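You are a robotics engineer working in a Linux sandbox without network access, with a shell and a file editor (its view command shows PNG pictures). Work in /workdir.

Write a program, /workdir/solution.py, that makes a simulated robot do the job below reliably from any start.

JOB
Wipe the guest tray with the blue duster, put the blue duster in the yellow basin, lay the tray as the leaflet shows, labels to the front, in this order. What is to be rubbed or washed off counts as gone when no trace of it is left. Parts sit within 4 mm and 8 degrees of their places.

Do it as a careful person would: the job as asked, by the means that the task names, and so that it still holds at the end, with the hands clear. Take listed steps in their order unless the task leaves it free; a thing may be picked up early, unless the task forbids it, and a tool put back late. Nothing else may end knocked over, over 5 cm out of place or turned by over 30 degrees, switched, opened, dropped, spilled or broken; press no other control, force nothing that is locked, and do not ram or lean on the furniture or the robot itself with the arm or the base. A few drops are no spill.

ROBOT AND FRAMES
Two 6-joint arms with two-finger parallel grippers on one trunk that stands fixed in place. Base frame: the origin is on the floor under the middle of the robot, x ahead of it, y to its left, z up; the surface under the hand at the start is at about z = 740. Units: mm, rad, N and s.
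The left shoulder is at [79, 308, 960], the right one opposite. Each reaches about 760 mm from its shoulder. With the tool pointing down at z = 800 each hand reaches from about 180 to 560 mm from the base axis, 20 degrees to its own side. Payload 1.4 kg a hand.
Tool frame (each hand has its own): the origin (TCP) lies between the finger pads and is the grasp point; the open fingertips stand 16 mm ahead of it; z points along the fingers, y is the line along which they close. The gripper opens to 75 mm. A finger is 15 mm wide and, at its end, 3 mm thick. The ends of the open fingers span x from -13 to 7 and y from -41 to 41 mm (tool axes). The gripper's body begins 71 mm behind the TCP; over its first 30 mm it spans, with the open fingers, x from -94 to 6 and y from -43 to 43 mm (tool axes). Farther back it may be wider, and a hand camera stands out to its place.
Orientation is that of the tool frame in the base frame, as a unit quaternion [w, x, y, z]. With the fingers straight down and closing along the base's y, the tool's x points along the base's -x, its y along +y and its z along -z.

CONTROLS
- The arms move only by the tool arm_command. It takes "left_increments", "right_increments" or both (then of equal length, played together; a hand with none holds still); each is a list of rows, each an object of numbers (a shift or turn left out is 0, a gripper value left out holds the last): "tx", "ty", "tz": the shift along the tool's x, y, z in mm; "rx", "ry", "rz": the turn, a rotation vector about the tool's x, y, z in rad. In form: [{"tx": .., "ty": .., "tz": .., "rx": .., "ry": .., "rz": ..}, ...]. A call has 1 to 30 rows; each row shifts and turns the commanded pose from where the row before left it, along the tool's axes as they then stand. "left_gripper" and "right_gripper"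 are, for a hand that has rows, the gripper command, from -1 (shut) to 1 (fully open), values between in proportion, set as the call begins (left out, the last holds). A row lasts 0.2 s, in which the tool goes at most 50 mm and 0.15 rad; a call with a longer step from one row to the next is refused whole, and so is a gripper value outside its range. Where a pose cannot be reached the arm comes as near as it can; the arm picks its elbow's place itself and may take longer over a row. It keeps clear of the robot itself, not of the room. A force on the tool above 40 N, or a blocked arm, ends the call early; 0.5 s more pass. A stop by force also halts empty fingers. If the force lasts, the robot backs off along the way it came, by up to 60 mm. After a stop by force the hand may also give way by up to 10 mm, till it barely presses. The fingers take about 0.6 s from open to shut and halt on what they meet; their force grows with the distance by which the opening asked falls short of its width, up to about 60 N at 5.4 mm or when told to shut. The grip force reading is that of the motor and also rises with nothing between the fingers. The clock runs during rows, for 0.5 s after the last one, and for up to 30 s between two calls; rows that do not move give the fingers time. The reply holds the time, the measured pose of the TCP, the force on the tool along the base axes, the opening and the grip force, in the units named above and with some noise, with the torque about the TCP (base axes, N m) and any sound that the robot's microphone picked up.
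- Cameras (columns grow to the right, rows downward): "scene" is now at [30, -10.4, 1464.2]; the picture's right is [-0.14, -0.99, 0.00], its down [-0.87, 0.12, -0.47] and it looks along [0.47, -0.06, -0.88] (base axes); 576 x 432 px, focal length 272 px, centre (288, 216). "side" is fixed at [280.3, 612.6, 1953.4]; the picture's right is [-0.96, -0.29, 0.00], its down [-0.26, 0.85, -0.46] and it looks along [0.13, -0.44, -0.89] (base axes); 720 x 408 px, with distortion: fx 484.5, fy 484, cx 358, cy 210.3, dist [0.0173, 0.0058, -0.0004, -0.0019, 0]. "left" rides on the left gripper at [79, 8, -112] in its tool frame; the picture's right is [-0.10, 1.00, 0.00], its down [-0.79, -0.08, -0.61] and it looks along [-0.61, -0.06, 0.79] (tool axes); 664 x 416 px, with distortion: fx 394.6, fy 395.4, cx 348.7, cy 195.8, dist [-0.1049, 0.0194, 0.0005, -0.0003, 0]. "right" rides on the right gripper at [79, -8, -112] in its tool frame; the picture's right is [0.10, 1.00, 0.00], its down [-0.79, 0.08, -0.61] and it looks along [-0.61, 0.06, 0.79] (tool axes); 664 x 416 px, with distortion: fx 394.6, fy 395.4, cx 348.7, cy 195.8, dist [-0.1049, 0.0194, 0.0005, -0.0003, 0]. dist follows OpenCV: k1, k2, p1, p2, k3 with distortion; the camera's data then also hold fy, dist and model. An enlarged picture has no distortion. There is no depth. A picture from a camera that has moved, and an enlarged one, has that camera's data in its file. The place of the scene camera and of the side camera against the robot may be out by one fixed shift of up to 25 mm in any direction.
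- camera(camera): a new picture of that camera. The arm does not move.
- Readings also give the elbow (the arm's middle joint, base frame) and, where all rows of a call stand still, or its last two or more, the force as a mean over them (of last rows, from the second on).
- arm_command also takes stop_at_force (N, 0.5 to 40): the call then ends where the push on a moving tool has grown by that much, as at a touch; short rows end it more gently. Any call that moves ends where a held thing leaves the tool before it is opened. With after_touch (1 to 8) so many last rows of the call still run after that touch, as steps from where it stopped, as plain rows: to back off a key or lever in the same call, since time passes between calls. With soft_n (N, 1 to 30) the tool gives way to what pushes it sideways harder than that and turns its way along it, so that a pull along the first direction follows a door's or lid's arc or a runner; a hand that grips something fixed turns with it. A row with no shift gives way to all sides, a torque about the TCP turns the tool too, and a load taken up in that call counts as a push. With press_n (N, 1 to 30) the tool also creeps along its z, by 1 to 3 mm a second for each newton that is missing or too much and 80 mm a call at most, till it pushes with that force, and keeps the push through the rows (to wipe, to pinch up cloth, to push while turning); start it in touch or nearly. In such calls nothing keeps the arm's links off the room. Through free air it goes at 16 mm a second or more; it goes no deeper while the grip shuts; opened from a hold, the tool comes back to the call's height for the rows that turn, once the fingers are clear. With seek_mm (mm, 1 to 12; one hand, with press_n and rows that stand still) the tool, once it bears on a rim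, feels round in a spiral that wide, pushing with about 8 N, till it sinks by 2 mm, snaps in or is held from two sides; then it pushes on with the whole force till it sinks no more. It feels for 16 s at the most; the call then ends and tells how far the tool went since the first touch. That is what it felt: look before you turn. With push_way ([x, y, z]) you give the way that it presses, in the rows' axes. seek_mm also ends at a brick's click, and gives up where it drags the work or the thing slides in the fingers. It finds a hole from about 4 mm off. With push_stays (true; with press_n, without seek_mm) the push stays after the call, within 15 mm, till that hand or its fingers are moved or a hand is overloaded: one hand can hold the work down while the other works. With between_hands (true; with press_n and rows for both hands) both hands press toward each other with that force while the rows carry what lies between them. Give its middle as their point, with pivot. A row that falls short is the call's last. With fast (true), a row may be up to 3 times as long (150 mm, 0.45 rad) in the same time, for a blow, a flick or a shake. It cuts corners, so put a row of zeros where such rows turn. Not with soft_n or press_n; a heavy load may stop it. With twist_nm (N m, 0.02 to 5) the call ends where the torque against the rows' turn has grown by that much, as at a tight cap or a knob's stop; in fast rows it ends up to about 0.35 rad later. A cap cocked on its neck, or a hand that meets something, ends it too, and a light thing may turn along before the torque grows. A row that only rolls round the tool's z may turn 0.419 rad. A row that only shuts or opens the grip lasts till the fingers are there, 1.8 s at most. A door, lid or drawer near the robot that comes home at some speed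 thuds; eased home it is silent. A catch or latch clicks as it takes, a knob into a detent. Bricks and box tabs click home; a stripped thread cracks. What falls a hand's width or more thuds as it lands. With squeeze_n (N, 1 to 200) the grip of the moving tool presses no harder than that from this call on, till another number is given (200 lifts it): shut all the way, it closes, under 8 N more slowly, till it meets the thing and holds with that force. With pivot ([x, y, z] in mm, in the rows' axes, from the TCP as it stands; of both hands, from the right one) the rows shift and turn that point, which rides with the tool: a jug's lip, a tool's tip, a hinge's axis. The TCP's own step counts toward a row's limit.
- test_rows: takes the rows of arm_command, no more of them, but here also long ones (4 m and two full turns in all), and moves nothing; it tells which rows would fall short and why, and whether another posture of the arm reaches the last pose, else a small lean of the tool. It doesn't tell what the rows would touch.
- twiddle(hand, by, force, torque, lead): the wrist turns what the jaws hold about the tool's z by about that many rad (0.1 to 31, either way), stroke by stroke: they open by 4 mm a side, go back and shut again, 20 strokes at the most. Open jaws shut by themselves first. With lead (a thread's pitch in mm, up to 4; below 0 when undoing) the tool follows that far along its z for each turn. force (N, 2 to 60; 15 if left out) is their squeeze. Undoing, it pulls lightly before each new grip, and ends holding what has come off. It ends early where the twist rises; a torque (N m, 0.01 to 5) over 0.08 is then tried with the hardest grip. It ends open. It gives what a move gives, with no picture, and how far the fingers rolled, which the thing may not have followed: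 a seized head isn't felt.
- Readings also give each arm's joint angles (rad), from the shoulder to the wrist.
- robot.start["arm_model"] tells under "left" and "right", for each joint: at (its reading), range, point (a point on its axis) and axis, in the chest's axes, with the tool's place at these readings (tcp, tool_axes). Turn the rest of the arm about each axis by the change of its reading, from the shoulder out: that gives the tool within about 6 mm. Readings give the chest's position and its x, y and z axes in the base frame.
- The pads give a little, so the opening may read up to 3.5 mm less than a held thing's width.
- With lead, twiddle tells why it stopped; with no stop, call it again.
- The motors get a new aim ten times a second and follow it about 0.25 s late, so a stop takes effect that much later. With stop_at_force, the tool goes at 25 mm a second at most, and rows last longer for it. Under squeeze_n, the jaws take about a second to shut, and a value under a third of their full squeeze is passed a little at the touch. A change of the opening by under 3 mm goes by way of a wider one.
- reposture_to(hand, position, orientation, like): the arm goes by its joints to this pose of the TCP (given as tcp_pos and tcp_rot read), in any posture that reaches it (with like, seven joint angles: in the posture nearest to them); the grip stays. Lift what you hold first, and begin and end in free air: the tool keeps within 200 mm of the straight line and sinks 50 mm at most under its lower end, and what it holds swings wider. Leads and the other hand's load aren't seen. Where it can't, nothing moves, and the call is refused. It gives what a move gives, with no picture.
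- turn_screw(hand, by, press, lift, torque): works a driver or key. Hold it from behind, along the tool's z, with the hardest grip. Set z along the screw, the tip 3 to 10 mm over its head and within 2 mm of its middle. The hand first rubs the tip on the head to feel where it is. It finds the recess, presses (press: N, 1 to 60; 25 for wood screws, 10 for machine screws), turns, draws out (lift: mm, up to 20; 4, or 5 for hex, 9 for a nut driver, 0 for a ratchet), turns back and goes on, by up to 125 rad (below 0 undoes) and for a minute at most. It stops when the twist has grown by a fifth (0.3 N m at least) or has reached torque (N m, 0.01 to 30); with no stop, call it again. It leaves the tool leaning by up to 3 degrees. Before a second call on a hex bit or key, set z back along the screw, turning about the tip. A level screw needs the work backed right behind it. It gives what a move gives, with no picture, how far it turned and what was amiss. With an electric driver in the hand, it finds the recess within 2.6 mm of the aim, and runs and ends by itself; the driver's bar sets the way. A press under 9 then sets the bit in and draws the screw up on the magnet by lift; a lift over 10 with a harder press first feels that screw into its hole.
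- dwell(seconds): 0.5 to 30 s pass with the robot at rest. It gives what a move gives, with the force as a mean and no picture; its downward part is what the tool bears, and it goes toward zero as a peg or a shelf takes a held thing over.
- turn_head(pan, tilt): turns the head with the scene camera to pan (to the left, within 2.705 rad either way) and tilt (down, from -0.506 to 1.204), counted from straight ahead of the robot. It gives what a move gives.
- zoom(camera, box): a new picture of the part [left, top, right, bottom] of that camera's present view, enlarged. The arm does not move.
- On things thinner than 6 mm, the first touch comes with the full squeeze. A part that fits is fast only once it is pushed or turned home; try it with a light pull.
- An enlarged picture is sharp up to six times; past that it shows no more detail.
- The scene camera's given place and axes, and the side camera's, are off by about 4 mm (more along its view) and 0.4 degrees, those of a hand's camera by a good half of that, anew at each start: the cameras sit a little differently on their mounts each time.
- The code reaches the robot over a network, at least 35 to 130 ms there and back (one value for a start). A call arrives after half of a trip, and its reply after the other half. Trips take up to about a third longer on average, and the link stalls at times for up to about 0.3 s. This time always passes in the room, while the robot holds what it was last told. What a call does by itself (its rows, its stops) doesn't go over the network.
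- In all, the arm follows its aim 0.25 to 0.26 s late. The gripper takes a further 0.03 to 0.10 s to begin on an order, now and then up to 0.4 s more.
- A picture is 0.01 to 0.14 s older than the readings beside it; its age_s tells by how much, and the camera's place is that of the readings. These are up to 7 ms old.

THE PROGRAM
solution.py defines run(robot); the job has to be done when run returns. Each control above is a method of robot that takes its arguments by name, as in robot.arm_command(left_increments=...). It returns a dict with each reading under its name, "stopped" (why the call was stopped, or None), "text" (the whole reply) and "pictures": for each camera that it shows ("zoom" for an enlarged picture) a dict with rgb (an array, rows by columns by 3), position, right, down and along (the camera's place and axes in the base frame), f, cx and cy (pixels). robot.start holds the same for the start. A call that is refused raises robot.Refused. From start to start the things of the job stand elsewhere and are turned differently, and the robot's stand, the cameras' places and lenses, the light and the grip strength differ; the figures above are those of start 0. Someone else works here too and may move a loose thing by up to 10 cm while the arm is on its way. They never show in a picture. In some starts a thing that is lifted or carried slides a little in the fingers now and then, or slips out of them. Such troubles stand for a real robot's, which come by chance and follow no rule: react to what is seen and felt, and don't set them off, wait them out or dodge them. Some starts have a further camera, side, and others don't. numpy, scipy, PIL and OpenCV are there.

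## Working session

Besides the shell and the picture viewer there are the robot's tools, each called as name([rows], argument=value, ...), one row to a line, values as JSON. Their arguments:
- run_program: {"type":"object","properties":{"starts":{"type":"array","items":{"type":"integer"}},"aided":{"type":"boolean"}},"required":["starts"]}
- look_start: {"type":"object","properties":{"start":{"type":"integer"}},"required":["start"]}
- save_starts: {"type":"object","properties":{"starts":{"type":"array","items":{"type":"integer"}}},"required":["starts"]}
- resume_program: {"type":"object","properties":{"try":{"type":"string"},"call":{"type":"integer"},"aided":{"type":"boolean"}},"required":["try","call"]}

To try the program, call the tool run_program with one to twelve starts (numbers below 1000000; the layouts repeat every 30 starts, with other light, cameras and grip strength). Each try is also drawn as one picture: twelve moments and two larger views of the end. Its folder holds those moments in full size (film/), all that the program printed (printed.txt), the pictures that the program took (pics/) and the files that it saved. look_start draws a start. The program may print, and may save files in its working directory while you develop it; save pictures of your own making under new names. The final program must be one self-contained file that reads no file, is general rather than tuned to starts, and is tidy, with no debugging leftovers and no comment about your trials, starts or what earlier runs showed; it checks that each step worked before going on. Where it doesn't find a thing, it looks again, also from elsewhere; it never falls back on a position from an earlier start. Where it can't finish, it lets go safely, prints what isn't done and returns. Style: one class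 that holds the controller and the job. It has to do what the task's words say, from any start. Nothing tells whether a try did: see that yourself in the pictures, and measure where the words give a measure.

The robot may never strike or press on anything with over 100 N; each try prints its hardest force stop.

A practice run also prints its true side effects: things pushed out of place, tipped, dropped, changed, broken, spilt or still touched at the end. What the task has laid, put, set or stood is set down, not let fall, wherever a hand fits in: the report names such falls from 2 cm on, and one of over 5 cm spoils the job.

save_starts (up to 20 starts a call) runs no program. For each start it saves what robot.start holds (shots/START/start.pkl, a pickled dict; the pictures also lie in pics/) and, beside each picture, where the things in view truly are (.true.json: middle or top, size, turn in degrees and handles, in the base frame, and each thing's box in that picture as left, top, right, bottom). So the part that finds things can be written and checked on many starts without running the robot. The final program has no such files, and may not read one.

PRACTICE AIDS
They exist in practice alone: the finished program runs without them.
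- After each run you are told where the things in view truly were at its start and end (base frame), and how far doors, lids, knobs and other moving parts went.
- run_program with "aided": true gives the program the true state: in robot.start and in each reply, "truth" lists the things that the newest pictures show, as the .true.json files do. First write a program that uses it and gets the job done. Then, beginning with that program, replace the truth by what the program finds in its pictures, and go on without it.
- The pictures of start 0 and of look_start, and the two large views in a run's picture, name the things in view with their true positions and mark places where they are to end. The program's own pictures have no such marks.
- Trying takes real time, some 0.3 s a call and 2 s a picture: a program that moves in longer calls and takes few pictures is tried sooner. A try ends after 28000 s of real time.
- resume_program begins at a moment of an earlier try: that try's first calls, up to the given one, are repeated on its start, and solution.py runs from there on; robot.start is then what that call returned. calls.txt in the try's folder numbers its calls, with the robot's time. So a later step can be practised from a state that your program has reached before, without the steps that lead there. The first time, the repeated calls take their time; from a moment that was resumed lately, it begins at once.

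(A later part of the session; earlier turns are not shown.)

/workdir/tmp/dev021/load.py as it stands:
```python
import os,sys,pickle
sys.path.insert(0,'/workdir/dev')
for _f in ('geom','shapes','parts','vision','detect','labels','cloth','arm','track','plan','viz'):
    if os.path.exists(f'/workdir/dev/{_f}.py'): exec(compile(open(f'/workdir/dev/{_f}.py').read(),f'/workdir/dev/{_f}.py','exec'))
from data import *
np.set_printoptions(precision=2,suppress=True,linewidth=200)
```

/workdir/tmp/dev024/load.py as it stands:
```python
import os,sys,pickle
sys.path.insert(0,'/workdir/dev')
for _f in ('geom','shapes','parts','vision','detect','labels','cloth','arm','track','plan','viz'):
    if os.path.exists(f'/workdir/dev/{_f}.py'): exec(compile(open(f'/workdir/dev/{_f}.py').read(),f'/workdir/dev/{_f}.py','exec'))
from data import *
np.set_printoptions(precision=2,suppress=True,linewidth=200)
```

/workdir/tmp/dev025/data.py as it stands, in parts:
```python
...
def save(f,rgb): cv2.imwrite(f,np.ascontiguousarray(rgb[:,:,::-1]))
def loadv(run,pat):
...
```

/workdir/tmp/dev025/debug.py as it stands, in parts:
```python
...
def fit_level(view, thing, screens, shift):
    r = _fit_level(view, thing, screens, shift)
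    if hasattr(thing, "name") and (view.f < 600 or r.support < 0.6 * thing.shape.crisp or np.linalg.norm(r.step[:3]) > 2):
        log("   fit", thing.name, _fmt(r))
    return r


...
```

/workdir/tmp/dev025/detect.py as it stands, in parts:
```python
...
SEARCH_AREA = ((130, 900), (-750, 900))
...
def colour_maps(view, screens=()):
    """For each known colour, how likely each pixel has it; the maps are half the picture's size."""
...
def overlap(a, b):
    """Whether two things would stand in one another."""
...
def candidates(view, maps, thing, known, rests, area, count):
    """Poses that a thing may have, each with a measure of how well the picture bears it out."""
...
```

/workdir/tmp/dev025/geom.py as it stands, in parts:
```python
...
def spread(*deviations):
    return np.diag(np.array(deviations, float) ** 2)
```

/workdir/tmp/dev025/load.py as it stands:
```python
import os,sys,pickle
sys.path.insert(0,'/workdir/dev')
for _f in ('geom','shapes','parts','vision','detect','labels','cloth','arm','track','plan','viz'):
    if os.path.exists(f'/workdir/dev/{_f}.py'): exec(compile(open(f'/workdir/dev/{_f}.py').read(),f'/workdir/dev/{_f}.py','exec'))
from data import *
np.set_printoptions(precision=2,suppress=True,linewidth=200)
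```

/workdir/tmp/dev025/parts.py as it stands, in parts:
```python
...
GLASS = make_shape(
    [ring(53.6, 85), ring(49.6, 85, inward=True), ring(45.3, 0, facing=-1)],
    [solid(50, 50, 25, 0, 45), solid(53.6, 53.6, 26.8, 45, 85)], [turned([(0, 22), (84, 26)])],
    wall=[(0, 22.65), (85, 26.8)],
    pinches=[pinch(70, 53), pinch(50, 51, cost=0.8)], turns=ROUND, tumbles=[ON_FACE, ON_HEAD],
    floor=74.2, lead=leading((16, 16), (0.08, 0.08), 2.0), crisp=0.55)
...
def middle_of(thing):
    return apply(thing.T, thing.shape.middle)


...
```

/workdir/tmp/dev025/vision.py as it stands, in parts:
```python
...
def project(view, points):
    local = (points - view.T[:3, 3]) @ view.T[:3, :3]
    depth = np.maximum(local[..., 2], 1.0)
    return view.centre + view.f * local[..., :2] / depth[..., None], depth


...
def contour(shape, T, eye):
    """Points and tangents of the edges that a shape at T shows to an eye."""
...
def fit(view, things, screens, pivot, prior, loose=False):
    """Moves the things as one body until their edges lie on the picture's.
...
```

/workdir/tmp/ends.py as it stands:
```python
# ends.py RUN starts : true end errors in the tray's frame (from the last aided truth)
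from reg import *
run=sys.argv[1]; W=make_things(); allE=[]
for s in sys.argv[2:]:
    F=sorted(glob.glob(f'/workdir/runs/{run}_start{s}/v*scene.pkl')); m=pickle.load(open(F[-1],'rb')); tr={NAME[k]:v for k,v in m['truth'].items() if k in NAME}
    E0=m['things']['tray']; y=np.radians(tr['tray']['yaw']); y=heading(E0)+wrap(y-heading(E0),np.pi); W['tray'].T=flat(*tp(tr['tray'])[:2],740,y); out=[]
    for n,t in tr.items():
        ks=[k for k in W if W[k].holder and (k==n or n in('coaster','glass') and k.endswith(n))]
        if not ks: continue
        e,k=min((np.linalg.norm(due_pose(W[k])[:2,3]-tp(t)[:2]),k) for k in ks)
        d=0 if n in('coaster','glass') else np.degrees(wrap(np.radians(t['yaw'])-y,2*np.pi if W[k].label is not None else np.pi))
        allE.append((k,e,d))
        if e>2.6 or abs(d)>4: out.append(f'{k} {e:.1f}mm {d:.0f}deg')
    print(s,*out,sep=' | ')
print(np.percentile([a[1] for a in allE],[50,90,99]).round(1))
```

```bash
cd /workdir && cat dev/viz.py && cat > tmp/g39.py <<'EOF'
from load import *
v,W,m=loadv('025_start39','136_scene')
t=W['back glass']; known=[x for x in W.values() if x.T is not None and x.name!='duster']
maps=colour_maps(v,known+v.blinds)
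C=candidates(v,maps,t,known,t.shape.rests,SEARCH_AREA,7)
for c in sorted(C,key=lambda c:-c.merit)[:6]:
    r=fit_level(v,c,known+v.blinds,1.)
    print(c.T[:3,3],c.T[:3,2],round(c.merit,2),round(r.support,2),r.count,[k.name for k in known if overlap(c,k)])
best=max(C,key=lambda c:c.merit)
r=fit(v,[best],known+v.blinds,middle_of(best),spread(4,4,4,.15,.15,.15)); print(r.step,r.support)
im=v.rgb.astype(np.uint8).copy(); p=project(v,np.array([410,-250,760.]))[0].astype(int)
a=im.copy()
for T,col in ((best.T,(255,0,0)),(r.motion@best.T,(0,255,0))):
    for q in project(v,contour(GLASS,T,v.T[:3,3])[0])[0]: cv2.circle(a,tuple(q.round().astype(int)),1,col,-1)
g=cv2.pyrUp(maps['glass'])[:im.shape[0],:im.shape[1]]
sl=np.s_[p[1]-150:p[1]+150,p[0]-170:p[0]+170]
save('/workdir/tmp/a.png',cv2.resize(np.hstack([np.clip(im[sl]*1.6,0,255).astype(np.uint8),a[sl],np.dstack([g[sl]*255]*3).astype(np.uint8)]),None,fx=1.6,fy=1.6))
EOF
./py ../tmp/g39.py
```

```text
def draw(view,things,screens=None,s=2,crop=None,gamma=0.7,col=(255,0,0)):
    im=(255*(view.rgb/255)**gamma).astype('u1'); e=visible_edges(view,things,things if screens is None else screens)
    x0=y0=0
    if crop:
        x0,y0=np.maximum(e.pixels.min(0)-crop,0).astype(int); x1,y1=(e.pixels.max(0)+crop).astype(int); im=im[y0:y1,x0:x1]
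    im=cv2.resize(im,None,fx=s,fy=s,interpolation=cv2.INTER_CUBIC)
    for u in e.pixels:
        c=((u-[x0,y0]+0.5)*s-0.5)*16; cv2.circle(im,(int(c[0]),int(c[1])),16,col,-1,cv2.LINE_AA,4)
    return im
def sheet(I,w=1600):
    R=[];row=[]
    for i in I:
        if row and sum(x.shape[1] for x in row)+i.shape[1]>w: R.append(row);row=[]
        row.append(i)
    R.append(row); O=[]
    W=max(sum(x.shape[1] for x in r) for r in R)
    for r in R:
        h=max(x.shape[0] for x in r); o=np.zeros((h,W,3),'u1'); x0=0
        for x in r: o[:x.shape[0],x0:x0+x.shape[1]]=x; x0+=x.shape[1]
        O.append(o)
    return np.vstack(O)
[ 429.9  -253.89  766.29] [-0.71 -0.7  -0.  ] 0.38 0.25 115 []
[ 370.04 -314.34  766.29] [0.71 0.7  0.  ] 0.37 0.23 85 []
[ 435.29 -257.    766.29] [-0.79 -0.62 -0.  ] 0.36 0.22 116 ['basin']
[ 378.73 -317.8   766.29] [0.55 0.84 0.  ] 0.3 0.18 89 []
[ 377.07 -317.21  766.29] [0.57 0.82 0.  ] 0.3 0.19 89 []
[ 458.86 -242.63  766.29] [-0.82 -0.57 -0.  ] 0.25 0.15 136 []
[ 1.88  2.66  1.81  0.12 -0.12 -0.02] 0.2573977069816793
```

View /workdir/tmp/a.png

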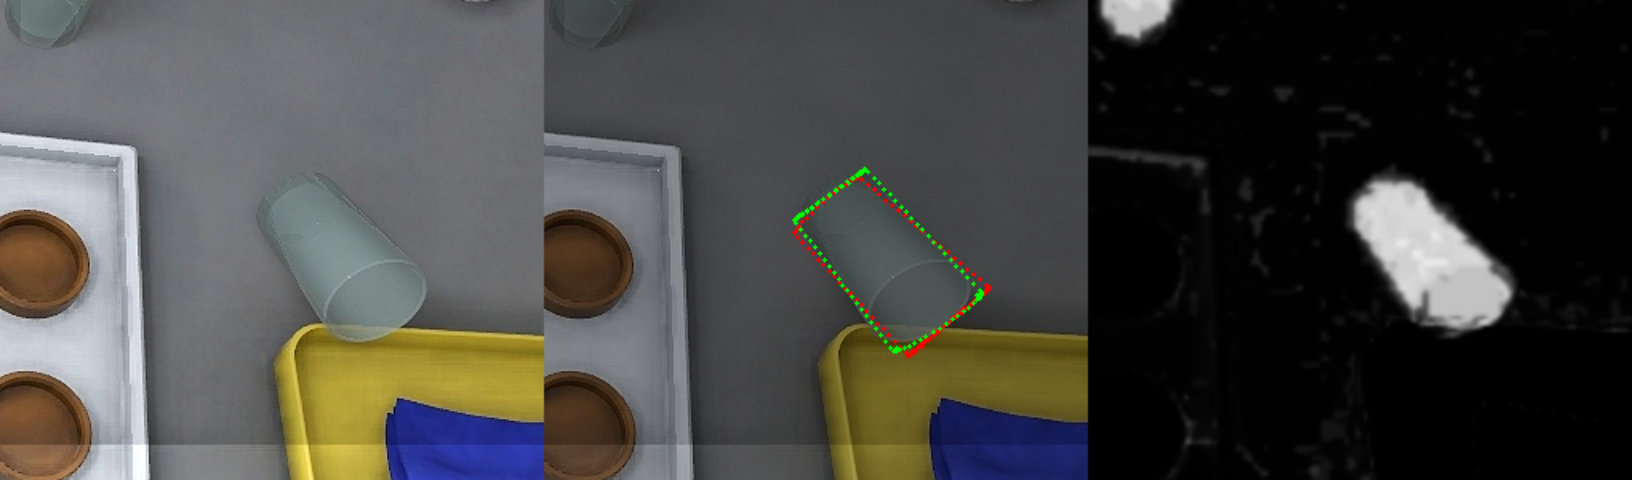

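```bash
cd /workdir
grep -n "back glass" runs/025_start49/trace.txt | tail -22 | cut -c1-240; ./py ../tmp/ends.py 025 60 37 38 39 42 43 46 48 49 50 52 59 | cut -c1-260
```

```text
8:   find carton rack:[508. 300. 740.] bottle stand:[326. 297. 740.] soap dish:[724. 354. 740.] back coaster:[ 730. -474.  740.] front coaster:[ 641. -244.  740.] vanity kit:[407. 377. 740.] shower cap:[583. 486. 740.] dental kit:[647. -68.
768:   fit back glass <sup 0.25 n117 [-6.5  2.8 -0. ] [-0.  0. -0.]>
769:  look v120_right_dental_kit <sup 0.41 n168 [ 0.1 -0.8 -2. ] [-4.  2. -1.]> UNPLACED dental kit:0.92[0. 0.] back glass:0.49[0. 0.] 
1105:lay( back glass )
1106:take( back glass <set aside right cost 7.0 w53 op75/73 tilt60 to [280.  15. 740.]> )
1110:  look v172_right_back_glass <sup 0.62 n178 [-1.  -0.1  1.3] [-1.  1. -1.]>  back glass:0.98[-1.9  0.2] 
1112:  look v173_right_back_glass <sup 0.56 n94 [-0.4 -0.7 -1.5] [-1.  3. -1.]>  back glass:1.03[-0.1 -0.4] 
1126:  look v175_right_back_glass <sup 0.62 n118 [ 0.1 -0.1 -0.4] [-3. -1. -0.]>  back glass:1.00[-0.1  0.5] 
1128: NOT LAID back glass [-131.4 -221.4   -8. ] due [-222.6  131.7] 0.4
1129:lay( back glass )
1130:take( back glass <lay right cost 0.0 w53 op75/73 tilt5 to [ 503. -116.  748.]> )
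1132:  look v176_right_back_glass <sup 0.70 n708 [ 1.2 -0.4  0.8] [-0. -2.  0.]>  back glass:1.15[-1.1  2.8] 
1134:  look v177_right_back_glass <sup 0.69 n458 [ 0.6 -0.3 -0.1] [-1.  1. -1.]>  back glass:1.16[-0.1 -0.1] 
1176:  look v184_right_back_glass <sup 0.68 n787 [-0.2 -0.   0.3] [-3.  0.  0.]>  back glass:0.97[-0.6  0.3] 
1178: LAID back glass [2.1 2.5 0. ] due [ 0.9 -1.2] 3.3
1315:  look v207_right_front_cover <sup 0.74 n614 [-0.   0.2 -0.2] [-1.  1. -1.]>  back coaster:1.29[ 1.3 -0.9] back glass:1.29[ 3.3 -1.1] front glass:1.07[-0.6  0.1] 
60
37 | carton rack 2.7mm 0deg | vanity kit 2.7mm -1deg
38
39 | body lotion 1.6mm 4deg | soap dish 2.8mm 0deg
42 | shower gel 1.3mm 5deg | carton rack 2.6mm 1deg | shower cap 3.5mm 0deg | soap dish 2.8mm 0deg
43 | conditioner 0.3mm -4deg
46
48 | bottle stand 297.8mm 0deg | shampoo 372.9mm 130deg | conditioner 479.4mm -179deg | shower gel 217.8mm 167deg | body lotion 415.4mm -10deg | dental kit 3.2mm -1deg
49 | shower cap 3.0mm -2deg
50
52
59 | conditioner 189.8mm 134deg
[  1.4   2.5 392. ]
```

```bash
cd /workdir && wc -l dev/*.py && cat build.sh
```

```text
   180 dev/arm.py
    73 dev/cloth.py
   388 dev/ctl.py
    50 dev/ctl_job.py
   364 dev/ctl_lay.py
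   103 dev/ctl_wipe.py
    24 dev/data.py
   216 dev/debug.py
   257 dev/detect.py
   108 dev/geom.py
    41 dev/kin.py
   140 dev/labels.py
     6 dev/load.py
   213 dev/parts.py
   454 dev/plan.py
   107 dev/shapes.py
    97 dev/track.py
    24 dev/views.py
   236 dev/vision.py
    21 dev/viz.py
  3102 total
#!/bin/bash
# usage: build.sh [extra files...]  -> solution.py
cd /workdir/dev; F=""
for f in geom shapes parts vision detect labels cloth arm track plan ctl ctl_wipe ctl_lay ctl_job; do [ -f $f.py ] && F="$F $f.py"; done
cat $F > ../solution.py; cd ..; for f in "$@"; do cat $f >> solution.py; done; python3 -m py_compile solution.py && wc -l solution.py; rm -rf __pycache__
```

```bash
cd /workdir && cat dev/geom.py dev/shapes.py dev/parts.py
```

```text
"""Wipes a hotel guest tray with the duster, puts that in the basin, and lays the tray as the leaflet shows.

All things are modelled by their edges and found in the pictures. The head finds them and checks each step;
the hands' cameras measure them closely, and show where the soft arms truly are. Units are mm, rad and N.
"""
from types import SimpleNamespace as Record

import cv2
import numpy as np
from scipy.ndimage import gaussian_filter1d, maximum_filter1d
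from scipy.spatial import ConvexHull
from scipy.spatial.transform import Rotation

TABLE = 740.0
UP = np.array([0.0, 0.0, 1.0])


# ---------------------------------------------------------------- poses

def rot(vector):
    return cv2.Rodrigues(np.array(vector, float))[0]


def rotvec(R):
    return Rotation.from_matrix(R).as_rotvec()


def about(axis, angle):
    """Rotations about one coordinate axis, for an angle or an array of angles."""
    K = np.cross(np.eye(3), np.eye(3)[axis])
    angle = np.asarray(angle, float)[..., None, None]
    return np.eye(3) + np.sin(angle) * K + (1 - np.cos(angle)) * (K @ K)


def rx(angle):
    return about(0, angle)


def ry(angle):
    return about(1, angle)


def rz(angle):
    return about(2, angle)


def pose(R=np.eye(3), p=(0, 0, 0)):
    T = np.zeros(np.broadcast_shapes(np.shape(R)[:-2], np.shape(p)[:-1]) + (4, 4))
    T[..., :3, :3], T[..., :3, 3], T[..., 3, 3] = R, p, 1
    return T


def flat(x, y, z, yaw=0.0):
    return pose(rz(yaw), (x, y, z))


def inv(T):
    R = np.swapaxes(T[..., :3, :3], -1, -2)
    return pose(R, -(R @ T[..., :3, 3:])[..., 0])


def squared(T):
    """The pose without the rounding errors that long chains of products leave in its axes."""
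    return pose(Rotation.from_matrix(T[:3, :3]).as_matrix(), T[:3, 3])


def apply(T, points):
    """The points moved by a pose, or by each pose of an array."""
    points = np.asarray(points, float)
    origin = T[..., :3, 3] if T.ndim == 2 or points.ndim == 1 else T[..., None, :3, 3]
    return points @ np.swapaxes(T[..., :3, :3], -1, -2) + origin


def shifted(T, shift):
    return pose(T[..., :3, :3], T[..., :3, 3] + shift)


def twist(step, pivot):
    """The motion that turns by step[3:] about the pivot and shifts by step[:3]."""
    R = rot(step[3:])
    return pose(R, pivot - R @ pivot + step[:3])


def between(A, B):
    """Shift and rotation vector that lead from pose A to pose B, in base axes."""
    return np.r_[B[:3, 3] - A[:3, 3], rotvec(B[:3, :3] @ A[:3, :3].T)]


def heading(T):
    return np.arctan2(T[1, 0], T[0, 0])


def wrap(angle, period=2 * np.pi):
    return (angle + period / 2) % period - period / 2


def unit(v):
    return v / np.maximum(np.linalg.norm(v, axis=-1, keepdims=True), 1e-9)


def dot(a, b):
    return (a * b).sum(-1)


def spread(*deviations):
    return np.diag(np.array(deviations, float) ** 2)


# ---------------------------------------------------------------- shapes
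# A shape stands on z = 0 with its front towards -y. Its edges are rows of point, tangent, the two
# adjoining normals and rounding radius. Screens hide what is behind them; solids are kept clear of.

def outline(length, width, corner, step=4.0):
    """Points and outward normals round a rectangle with rounded corners (or a circle)."""
    points, normals = [], []
    half = np.array([length / 2 - corner, width / 2 - corner, 0])
    for k, signs in enumerate(([1, 1, 0], [-1, 1, 0], [-1, -1, 0], [1, -1, 0])):
        centre, after = half * signs, half * [-signs[1], signs[0], 0]
        count = int(np.ceil(corner * np.pi / 2 / step))
        for angle in (k + (np.arange(count) + 0.5) / max(count, 1)) * np.pi / 2:
            normals.append(rz(angle)[:, 0])
            points.append(centre + corner * normals[-1])
        count = int(np.linalg.norm(after - centre) / step)
        for share in (np.arange(count) + 0.5) / max(count, 1):
            normals.append(rz((k + 1) * np.pi / 2)[:, 0])
            points.append(centre + (after - centre) * share + corner * normals[-1])
    return np.array(points), np.array(normals)


def brim(length, width, corner, z, facing=1, rounding=0.0, inward=False, x=0.0, step=4.0):
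    """The edge between a wall and a level face that looks up (1) or down (-1)."""
    points, normals = outline(length, width, corner, step)
    normals = -normals if inward else normals
    level = np.tile(UP * facing, (len(points), 1))
    points = points + [x, 0, z] - rounding * (normals + level)
    return np.c_[points, np.cross(UP, normals), normals, level, np.full(len(points), rounding)]


def ring(diameter, z, **options):
    return brim(diameter, diameter, diameter / 2, z, **options)


def posts(length, width, low, high, rounding=0.0):
    """The four upright edges of a block."""
    return np.array([[sx * (length / 2 - rounding), sy * (width / 2 - rounding), z, *UP,
                      sx, 0, 0, 0, sy, 0, rounding]
                     for sx in (-1, 1) for sy in (-1, 1) for z in np.arange(low + 2, high - 1, 4.0)])


def block(length, width, height, rounding=0.0):
    return [brim(length, width, rounding, height, 1, rounding),
            brim(length, width, rounding, 0, -1, rounding),
            posts(length, width, rounding, height - rounding, rounding)]


def lathe(profile):
    """Points on the wall of a turned body, whose outline depends on where it is seen from."""
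    rows = []
    for (z0, r0), (z1, r1) in zip(profile, profile[1:]):
        count = int(np.hypot(z1 - z0, r1 - r0) / 4)
        for share in (np.arange(count) + 0.5) / max(count, 1):
            rows.append([z0 + (z1 - z0) * share, r0 + (r1 - r0) * share, (r1 - r0) / (z1 - z0)])
    return np.array(rows).reshape(-1, 3)


def convex(points):
    points = np.array(points, float)
    middle = points.mean(0)
    return Record(points=points, planes=np.unique(ConvexHull(points).equations.round(5), axis=0),
                  middle=middle, radius=np.linalg.norm(points - middle, axis=1).max())


def box(x, y, z):
    return convex([[a, b, c] for a in x for b in y for c in z])


def slab(length, width, height):
    return box((-length / 2, length / 2), (-width / 2, width / 2), (0, height))


def turned(profile):
    angles = np.arange(20) * np.pi / 10
    return convex([[r * np.cos(a), r * np.sin(a), z] for z, r in profile for a in angles])


def solid(length, width, corner, low, high, wall=0.0, frame=np.eye(4)):
    """An upright prism with rounded corners; with a wall thickness, only its wall."""
    return Record(length=length, width=width, corner=corner, low=low, high=high, wall=wall, frame=frame)


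def distance(points, body, T):
    """How far points lie outside a solid of a thing at T."""
    local = apply(inv(T @ body.frame), points)
    x = np.abs(local[..., 0]) - body.length / 2 + body.corner
    y = np.abs(local[..., 1]) - body.width / 2 + body.corner
    side = np.hypot(np.maximum(x, 0), np.maximum(y, 0)) + np.minimum(np.maximum(x, y), 0) - body.corner
    if body.wall:
        side = np.maximum(side, -side - body.wall)
    level = np.maximum(local[..., 2] - body.high, body.low - local[..., 2])
    return np.hypot(np.maximum(side, 0), np.maximum(level, 0)) + np.minimum(np.maximum(side, level), 0)


def surface(body):
    """Rows of point and normal, spread over the outside of a solid."""
    height = body.high - body.low
    step = np.sqrt(body.length * body.width + (body.length + body.width) * height) / 7
    rim, normals = outline(body.length, body.width, body.corner, step)
    rows = [np.c_[rim + z * UP, normals]
            for z in np.linspace(body.low + 1, body.high - 1, int(height / step) + 2)]
    for share in (0.3, 0.65, 0.9):
        face = share * rim[::1 if share > 0.5 else 3]
        rows += [np.c_[face + z * UP, np.tile(facing * UP, (len(face), 1))]
                 for z, facing in ((body.low, -1), (body.high, 1))]
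    rows = np.vstack(rows)
    return np.c_[apply(body.frame, rows[:, :3]), rows[:, 3:] @ body.frame[:3, :3].T]


# ---------------------------------------------------------------- the things of the job

ROUND, HALF_TURN, ONE_WAY = 24, 2, 1
ON_FACE, ON_SIDE, ON_HEAD = rx(np.pi / 2), ry(np.pi / 2), rx(np.pi)


def make_shape(edges, solids, screens=(), wall=(), pinches=(), turns=HALF_TURN, tumbles=(),
               floor=0.0, squeeze=20.0, lead=None, crisp=0.8, tinted=lambda points: True, face=None):
    """Turns is how often the outline repeats in a full turn, tumbles how it lies when tipped over.

    Floor is the height at which it carries what is put into it, lead how it enters its own place
    if that fits closely, crisp the share of its edges that a picture can be expected to show,
    tinted tells where it has its main colour, and face holds the lines of its flat label as boxes.
    """
    skin = np.vstack([surface(body) for body in solids])
    rests = [pose(R, [0, 0, 0]) for R in (np.eye(3), *tumbles)]
    middle = (skin[:, :3].min(0) + skin[:, :3].max(0)) / 2
    for rest in rests:
        rest[:3, 3] = -np.r_[apply(rest, middle)[:2], apply(rest, skin[:, :3])[:, 2].min()]
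    return Record(edges=np.vstack(edges), wall=lathe(wall), screens=list(screens), halo=1.0,
                  solids=solids, skin=skin, tinted=np.ones(len(skin), bool) & tinted(skin[:, :3]),
                  middle=middle, radius=np.linalg.norm(skin[:, :3] - middle, axis=1).max(),
                  height=skin[:, 2].max(), rests=rests, pinches=sum(pinches, []), turns=turns,
                  floor=floor, squeeze=squeeze, lead=lead, crisp=crisp, face=face)


def pinch(z, width, axis=None, cost=0.0, along=(0,), across=(0,)):
    """Places for the pads, which close along the thing's x (0), its y (1), or any diameter."""
    return [Record(point=np.array([x, y, z], float), width=width, axis=axis, cost=cost + abs(x) / 40)
            for x in along for y in across]


def leading(corner, lean, play, over=False):
    """A thing goes into, or over, its place leaning towards one corner, with that much play there."""
    way = np.sign(corner) if corner[0] != corner[1] else unit(np.array(corner))
    return Record(corner=np.r_[corner, 0], lean=np.r_[lean, 0], way=np.r_[-way if over else way, 0], play=play)


def tub(length, width, corner, height, wall, top, bottom, floor, **options):
    inner = max(corner - wall / 2, 0)
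    edges = [brim(length, width, corner, height, 1, top), brim(length, width, corner, 0, -1, bottom),
             brim(length - 2 * wall, width - 2 * wall, inner, height, 1, top, inward=True)]
    solids = [solid(length, width, corner, 0, height, wall), solid(length, width, corner, 0, floor)]
    x, y = length / 2, width / 2
    sides = np.array([[(corner / 2 - x, x - corner / 2), (y - wall, y)],
                      [(x - wall, x), (corner / 2 - y, y - corner / 2)]])
    walls = [box(*(sign * spans), (bottom / 2, height - top / 2)) for sign in (-1, 1) for spans in sides]
    return make_shape(edges, solids, walls, floor=floor, **options)


def holder(width, height, holes):
    pinches = [pinch(height / 2, width, 1, along=(0, -30, 30, -55, 55))]
    return make_shape(block(192, width, height) + holes, [solid(192, width, 0, 0, height)],
                      [slab(192, width, height)], pinches=pinches, tumbles=[ON_FACE, ON_HEAD],
                      floor=5.0, squeeze=35.0, crisp=0.7)


def carton(height):
    pinches = [pinch(z, width, axis, cost + extra) for width, axis, cost in ((22, 1, 0), (45, 0, 0.4))
               for z, extra in ((height - 20, 0), (height - 10, 0.3), (height - 35, 0.6))]
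    face = Record(frame=pose(ON_FACE, (0, -11, height - 25)), half=np.array([17.0, 17.0]),
                  boxes=[(-14.5, 14.5, 3.0, 8.0), (-6.5, 6.5, -8.7, -3.2)])
    return make_shape(block(45, 22, height), [solid(45, 22, 0, 0, height)], [slab(45, 22, height)],
                      pinches=pinches, tumbles=[ON_FACE, ON_SIDE, ON_HEAD], squeeze=15.0, face=face,
                      lead=leading((22.5, 11), (0.12, 0.17), 1.0))


def leaflet():
    lean = pose(rx(-0.533), (0, 0, 8))
    rim = brim(424, 294, 0, 0, rounding=0.0, step=8.0)
    board = lean @ pose(rx(np.pi / 2), (0, 0, 147))
    edges = np.c_[apply(board, rim[:, :3]), (rim[:, 3:12].reshape(-1, 3, 3) @ board[:3, :3].T).reshape(-1, 9),
                  rim[:, 12]]
    solids = [solid(424, 294, 0, -6, 0, frame=board), solid(424, 150, 0, 0, 6, frame=flat(0, 75, 0))]
    screen = convex(apply(board, box((-212, 212), (-147, 147), (-4, 0)).points))
    shape = make_shape([edges], solids, [screen], turns=ONE_WAY)
    shape.rests = [np.eye(4)]
    return shape


TRAY = tub(354, 258, 3, 20, 8.1, 2.4, 3.9, 4.0, crisp=0.7)
BASIN = tub(190.4, 170.4, 20.8, 27.9, 3, 1, 9.8, 4.0, crisp=0.7,
            tinted=lambda points: np.abs(points[:, :2]).max(1) > 70)
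DISH = tub(86, 58, 10.5, 18, 3.9, 1.1, 4.2, 4.0, crisp=0.55, tumbles=[ON_FACE, ON_SIDE, ON_HEAD],
           pinches=[pinch(10, 58, 1, along=(0, -15, 15, -26, 26)), pinch(15, 4, 0, 2.0, (0, -10, 10), (-41, 41)),
                    pinch(15, 4, 1, 2.0, (0, -22, 22), (-27, 27))])
LEAFLET = leaflet()
STAND = holder(52, 24, [ring(37, 24, inward=True, x=x) for x in (-69, -23, 23, 69)])
RACK = holder(40, 30, [brim(47, 24, 0, 30, inward=True, x=x) for x in (-60, 0, 60)])
TALL_CARTON, SHORT_CARTON = carton(100), carton(75)
BOTTLE = make_shape(
    [ring(23.6, 95, rounding=0.9, step=3), ring(23.6, 81.5, facing=-1, step=3), ring(35, 70.4),
     ring(35, 0, facing=-1, rounding=3.7)],
    [solid(35, 35, 17.5, 0, 74), solid(23.6, 23.6, 11.8, 74, 95)],
    [turned([(1, 17), (70.4, 17), (80.5, 11)]), turned([(81.5, 11.5), (94.5, 11.5)])],
    wall=[(3, 17.5), (70.4, 17.5)], turns=ROUND, tumbles=[ON_FACE],
    lead=leading((10, 10), (0.13, 0.13), 1.0),
    pinches=[pinch(57, 35), pinch(89.5, 23.6, cost=0.6), pinch(45, 35, cost=0.6)],
    tinted=lambda points: (np.abs(points[:, 2] - 43) > 16) & (np.hypot(points[:, 0], points[:, 1]) > 13))
SOAP = make_shape(
    block(58, 38, 22, 4.5) + [brim(56, 15, 0, 22, inward=True)], [solid(58, 38, 4.5, 0, 22)],
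    [convex(np.r_[slab(52, 32, 22).points, slab(58, 38, 16).points + [0, 0, 3]])],
    pinches=[pinch(z, width, axis, (z - 14) / 10, along) for z in (14, 17.5)
             for width, axis, along in ((58, 0, (0, -8, 8)), (38, 1, (0, -16, 16)))],
    tumbles=[ON_FACE, ON_SIDE, ON_HEAD], crisp=0.7,
    tinted=lambda points: (np.abs(points[:, 1]) > 8) | (points[:, 2] < 20),
    face=Record(frame=flat(0, 0, 22), half=np.array([25.0, 5.5]),
                boxes=[(-22.5, -16.6, -2.2, 4), (-16, -2.4, -2.2, 2.7), (-2, 1, -2.2, 3.6), (3.3, 7.7, -2.2, 4),
                       (8, 22.7, -2.2, 2.7), (17.7, 20.2, -3.8, -2.2)]))
COASTER = make_shape(
    [ring(60, 16, rounding=1.9), ring(60, 0, facing=-1, rounding=3.2),
     ring(51.9, 16, inward=True, rounding=0.8)], [solid(60, 60, 30, 0, 16, 5), solid(60, 60, 30, 0, 4)],
    wall=[(3, 30), (14, 30)],
    pinches=[pinch(8.5, 60), pinch(14, 60, cost=2.0), pinch(15, 6, None, 3.5, across=(-27, 27))],
    turns=ROUND, tumbles=[ON_HEAD, ON_FACE], floor=4.0, crisp=0.7)
GLASS = make_shape(
    [ring(53.6, 85), ring(49.6, 85, inward=True), ring(45.3, 0, facing=-1)],
    [solid(50, 50, 25, 0, 45), solid(53.6, 53.6, 26.8, 45, 85)], [turned([(0, 22), (84, 26)])],
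    wall=[(0, 22.65), (85, 26.8)],
    pinches=[pinch(70, 53), pinch(50, 51, cost=0.8)], turns=ROUND, tumbles=[ON_FACE, ON_HEAD],
    floor=74.2, lead=leading((16, 16), (0.08, 0.08), 2.0), crisp=0.55)
COVER = make_shape(
    [ring(58.7, 15.8, rounding=1.0), ring(58.7, 0, facing=-1)], [solid(58.7, 58.7, 29.35, 0, 15.8)],
    [turned([(0, 29), (15.5, 29)])], wall=[(0, 29.35), (15, 29.35)], pinches=[pinch(8.5, 58.7)],
    turns=ROUND, tumbles=[ON_HEAD, ON_FACE], squeeze=9.0, lead=leading((20, 20), (0.14, 0.14), 1.2, over=True))
DUSTER = make_shape([np.zeros((0, 13))], [solid(100, 100, 10, 0, 18)], [slab(104, 104, 18)],
                    pinches=[pinch(11, 31, 0), pinch(11, 31, 1)], turns=4, squeeze=200.0)
PLATE = Record(T=np.eye(4), shape=Record(
    solids=[solid(260, 850, 0, 600, 892, frame=flat(32, 0, 0))], middle=np.array([32.0, 0, 830]),
    radius=460.0, screens=[box((-98, 162), (-425, 425), (830, 892))], halo=8.0))

# Logarithms of red and of blue over green and of green itself, against the table; the last's spread.
COLOURS = {
    "table": (0.0, 0.0, -0.05, 0.22), "tray": (-0.01, 0.02, 0.58, 0.15), "white": (0.05, -0.055, 0.42, 0.3),
    "teak": (0.39, -0.5, -0.6, 0.55), "yellow": (0.21, -0.95, 0.0, 0.35), "green": (-0.46, -0.09, -0.1, 0.45),
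    "pink": (0.28, -0.03, 0.0, 0.35), "sky": (-0.28, 0.28, -0.3, 0.4), "blue": (-0.21, 1.04, -0.9, 0.45),
    "slate": (-0.065, -0.02, -0.3, 0.3), "glass": (-0.11, -0.03, 0.1, 0.25)}

FIXTURES = [("tray", TRAY, "tray"), ("leaflet", LEAFLET, "white"), ("basin", BASIN, "yellow"),
            ("duster", DUSTER, "blue")]

# The leaflet, step by step: name, shape, colour, what it goes into, and where in that (right, back).
LAYOUT = [
    ("carton rack", RACK, "teak", "tray", (-58, 85)),
    ("bottle stand", STAND, "teak", "tray", (-58, 2)),
    ("soap dish", DISH, "slate", "tray", (-58, -75)),
    ("back coaster", COASTER, "teak", "tray", (118.5, 50)),
    ("front coaster", COASTER, "teak", "tray", (118.5, -45)),
    ("vanity kit", SHORT_CARTON, "white", "carton rack", (0, 0)),
    ("shower cap", SHORT_CARTON, "sky", "carton rack", (60, 0)),
    ("dental kit", TALL_CARTON, "green", "carton rack", (-60, 0)),
    ("conditioner", BOTTLE, "white", "bottle stand", (-23, 0)),
    ("shower gel", BOTTLE, "green", "bottle stand", (23, 0)),
    ("shampoo", BOTTLE, "yellow", "bottle stand", (-69, 0)),
    ("body lotion", BOTTLE, "pink", "bottle stand", (69, 0)),
    ("soap", SOAP, "white", "soap dish", (0, 0)),
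    ("back glass", GLASS, "glass", "back coaster", (0, 0)),
    ("front glass", GLASS, "glass", "front coaster", (0, 0)),
    ("back cover", COVER, "white", "back glass", (0, 0)),
    ("front cover", COVER, "white", "front glass", (0, 0))]
LAYOUT_STEPS = (5, 8, 12, 15, 17)


def make_things():
    """All things by name, as yet without a pose."""
    things = {}
    for name, shape, colour, *place in FIXTURES + LAYOUT:
        things[name] = Record(name=name, shape=shape, colour=colour, T=None, doubt=2.5,
                              tries=0, alarms=0, searches=0, missed_at=[],
                              holder=things[place[0]] if place else None, spot=place[1] if place else None)
        forget(things[name])
    return things


def middle_of(thing):
    return apply(thing.T, thing.shape.middle)


def lowest(shape, T):
    return apply(T, shape.skin[:, :3])[..., 2].min(-1)


def top_of(shape, T):
    return apply(T, shape.skin[:, :3])[:, 2].max()


def upright(T):
    return T[2, 2] > 0.95


def base_of(part):
    """The part on the floor of the tray that is to carry a part, or else the part itself."""
    return base_of(part.holder) if part.holder.holder else part


def seat_in(thing, T):
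    """Where the leaflet wants a thing whose holder stands at T, the latter turned to the front."""
    return T @ flat(*thing.spot, thing.holder.shape.floor)


def due_pose(thing):
    """The place that the leaflet gives to a thing, by the tray."""
    return seat_in(thing, due_pose(thing.holder)) if thing.holder else thing.T


def home_pose(thing):
    """The same by its holder, as that stands."""
    holder = thing.holder
    front = heading(due_pose(holder))
    turn = 0.0 if holder.shape.turns == ROUND else wrap(heading(holder.T) - front, np.pi)
    return seat_in(thing, flat(*holder.T[:3, 3], front + turn))
```

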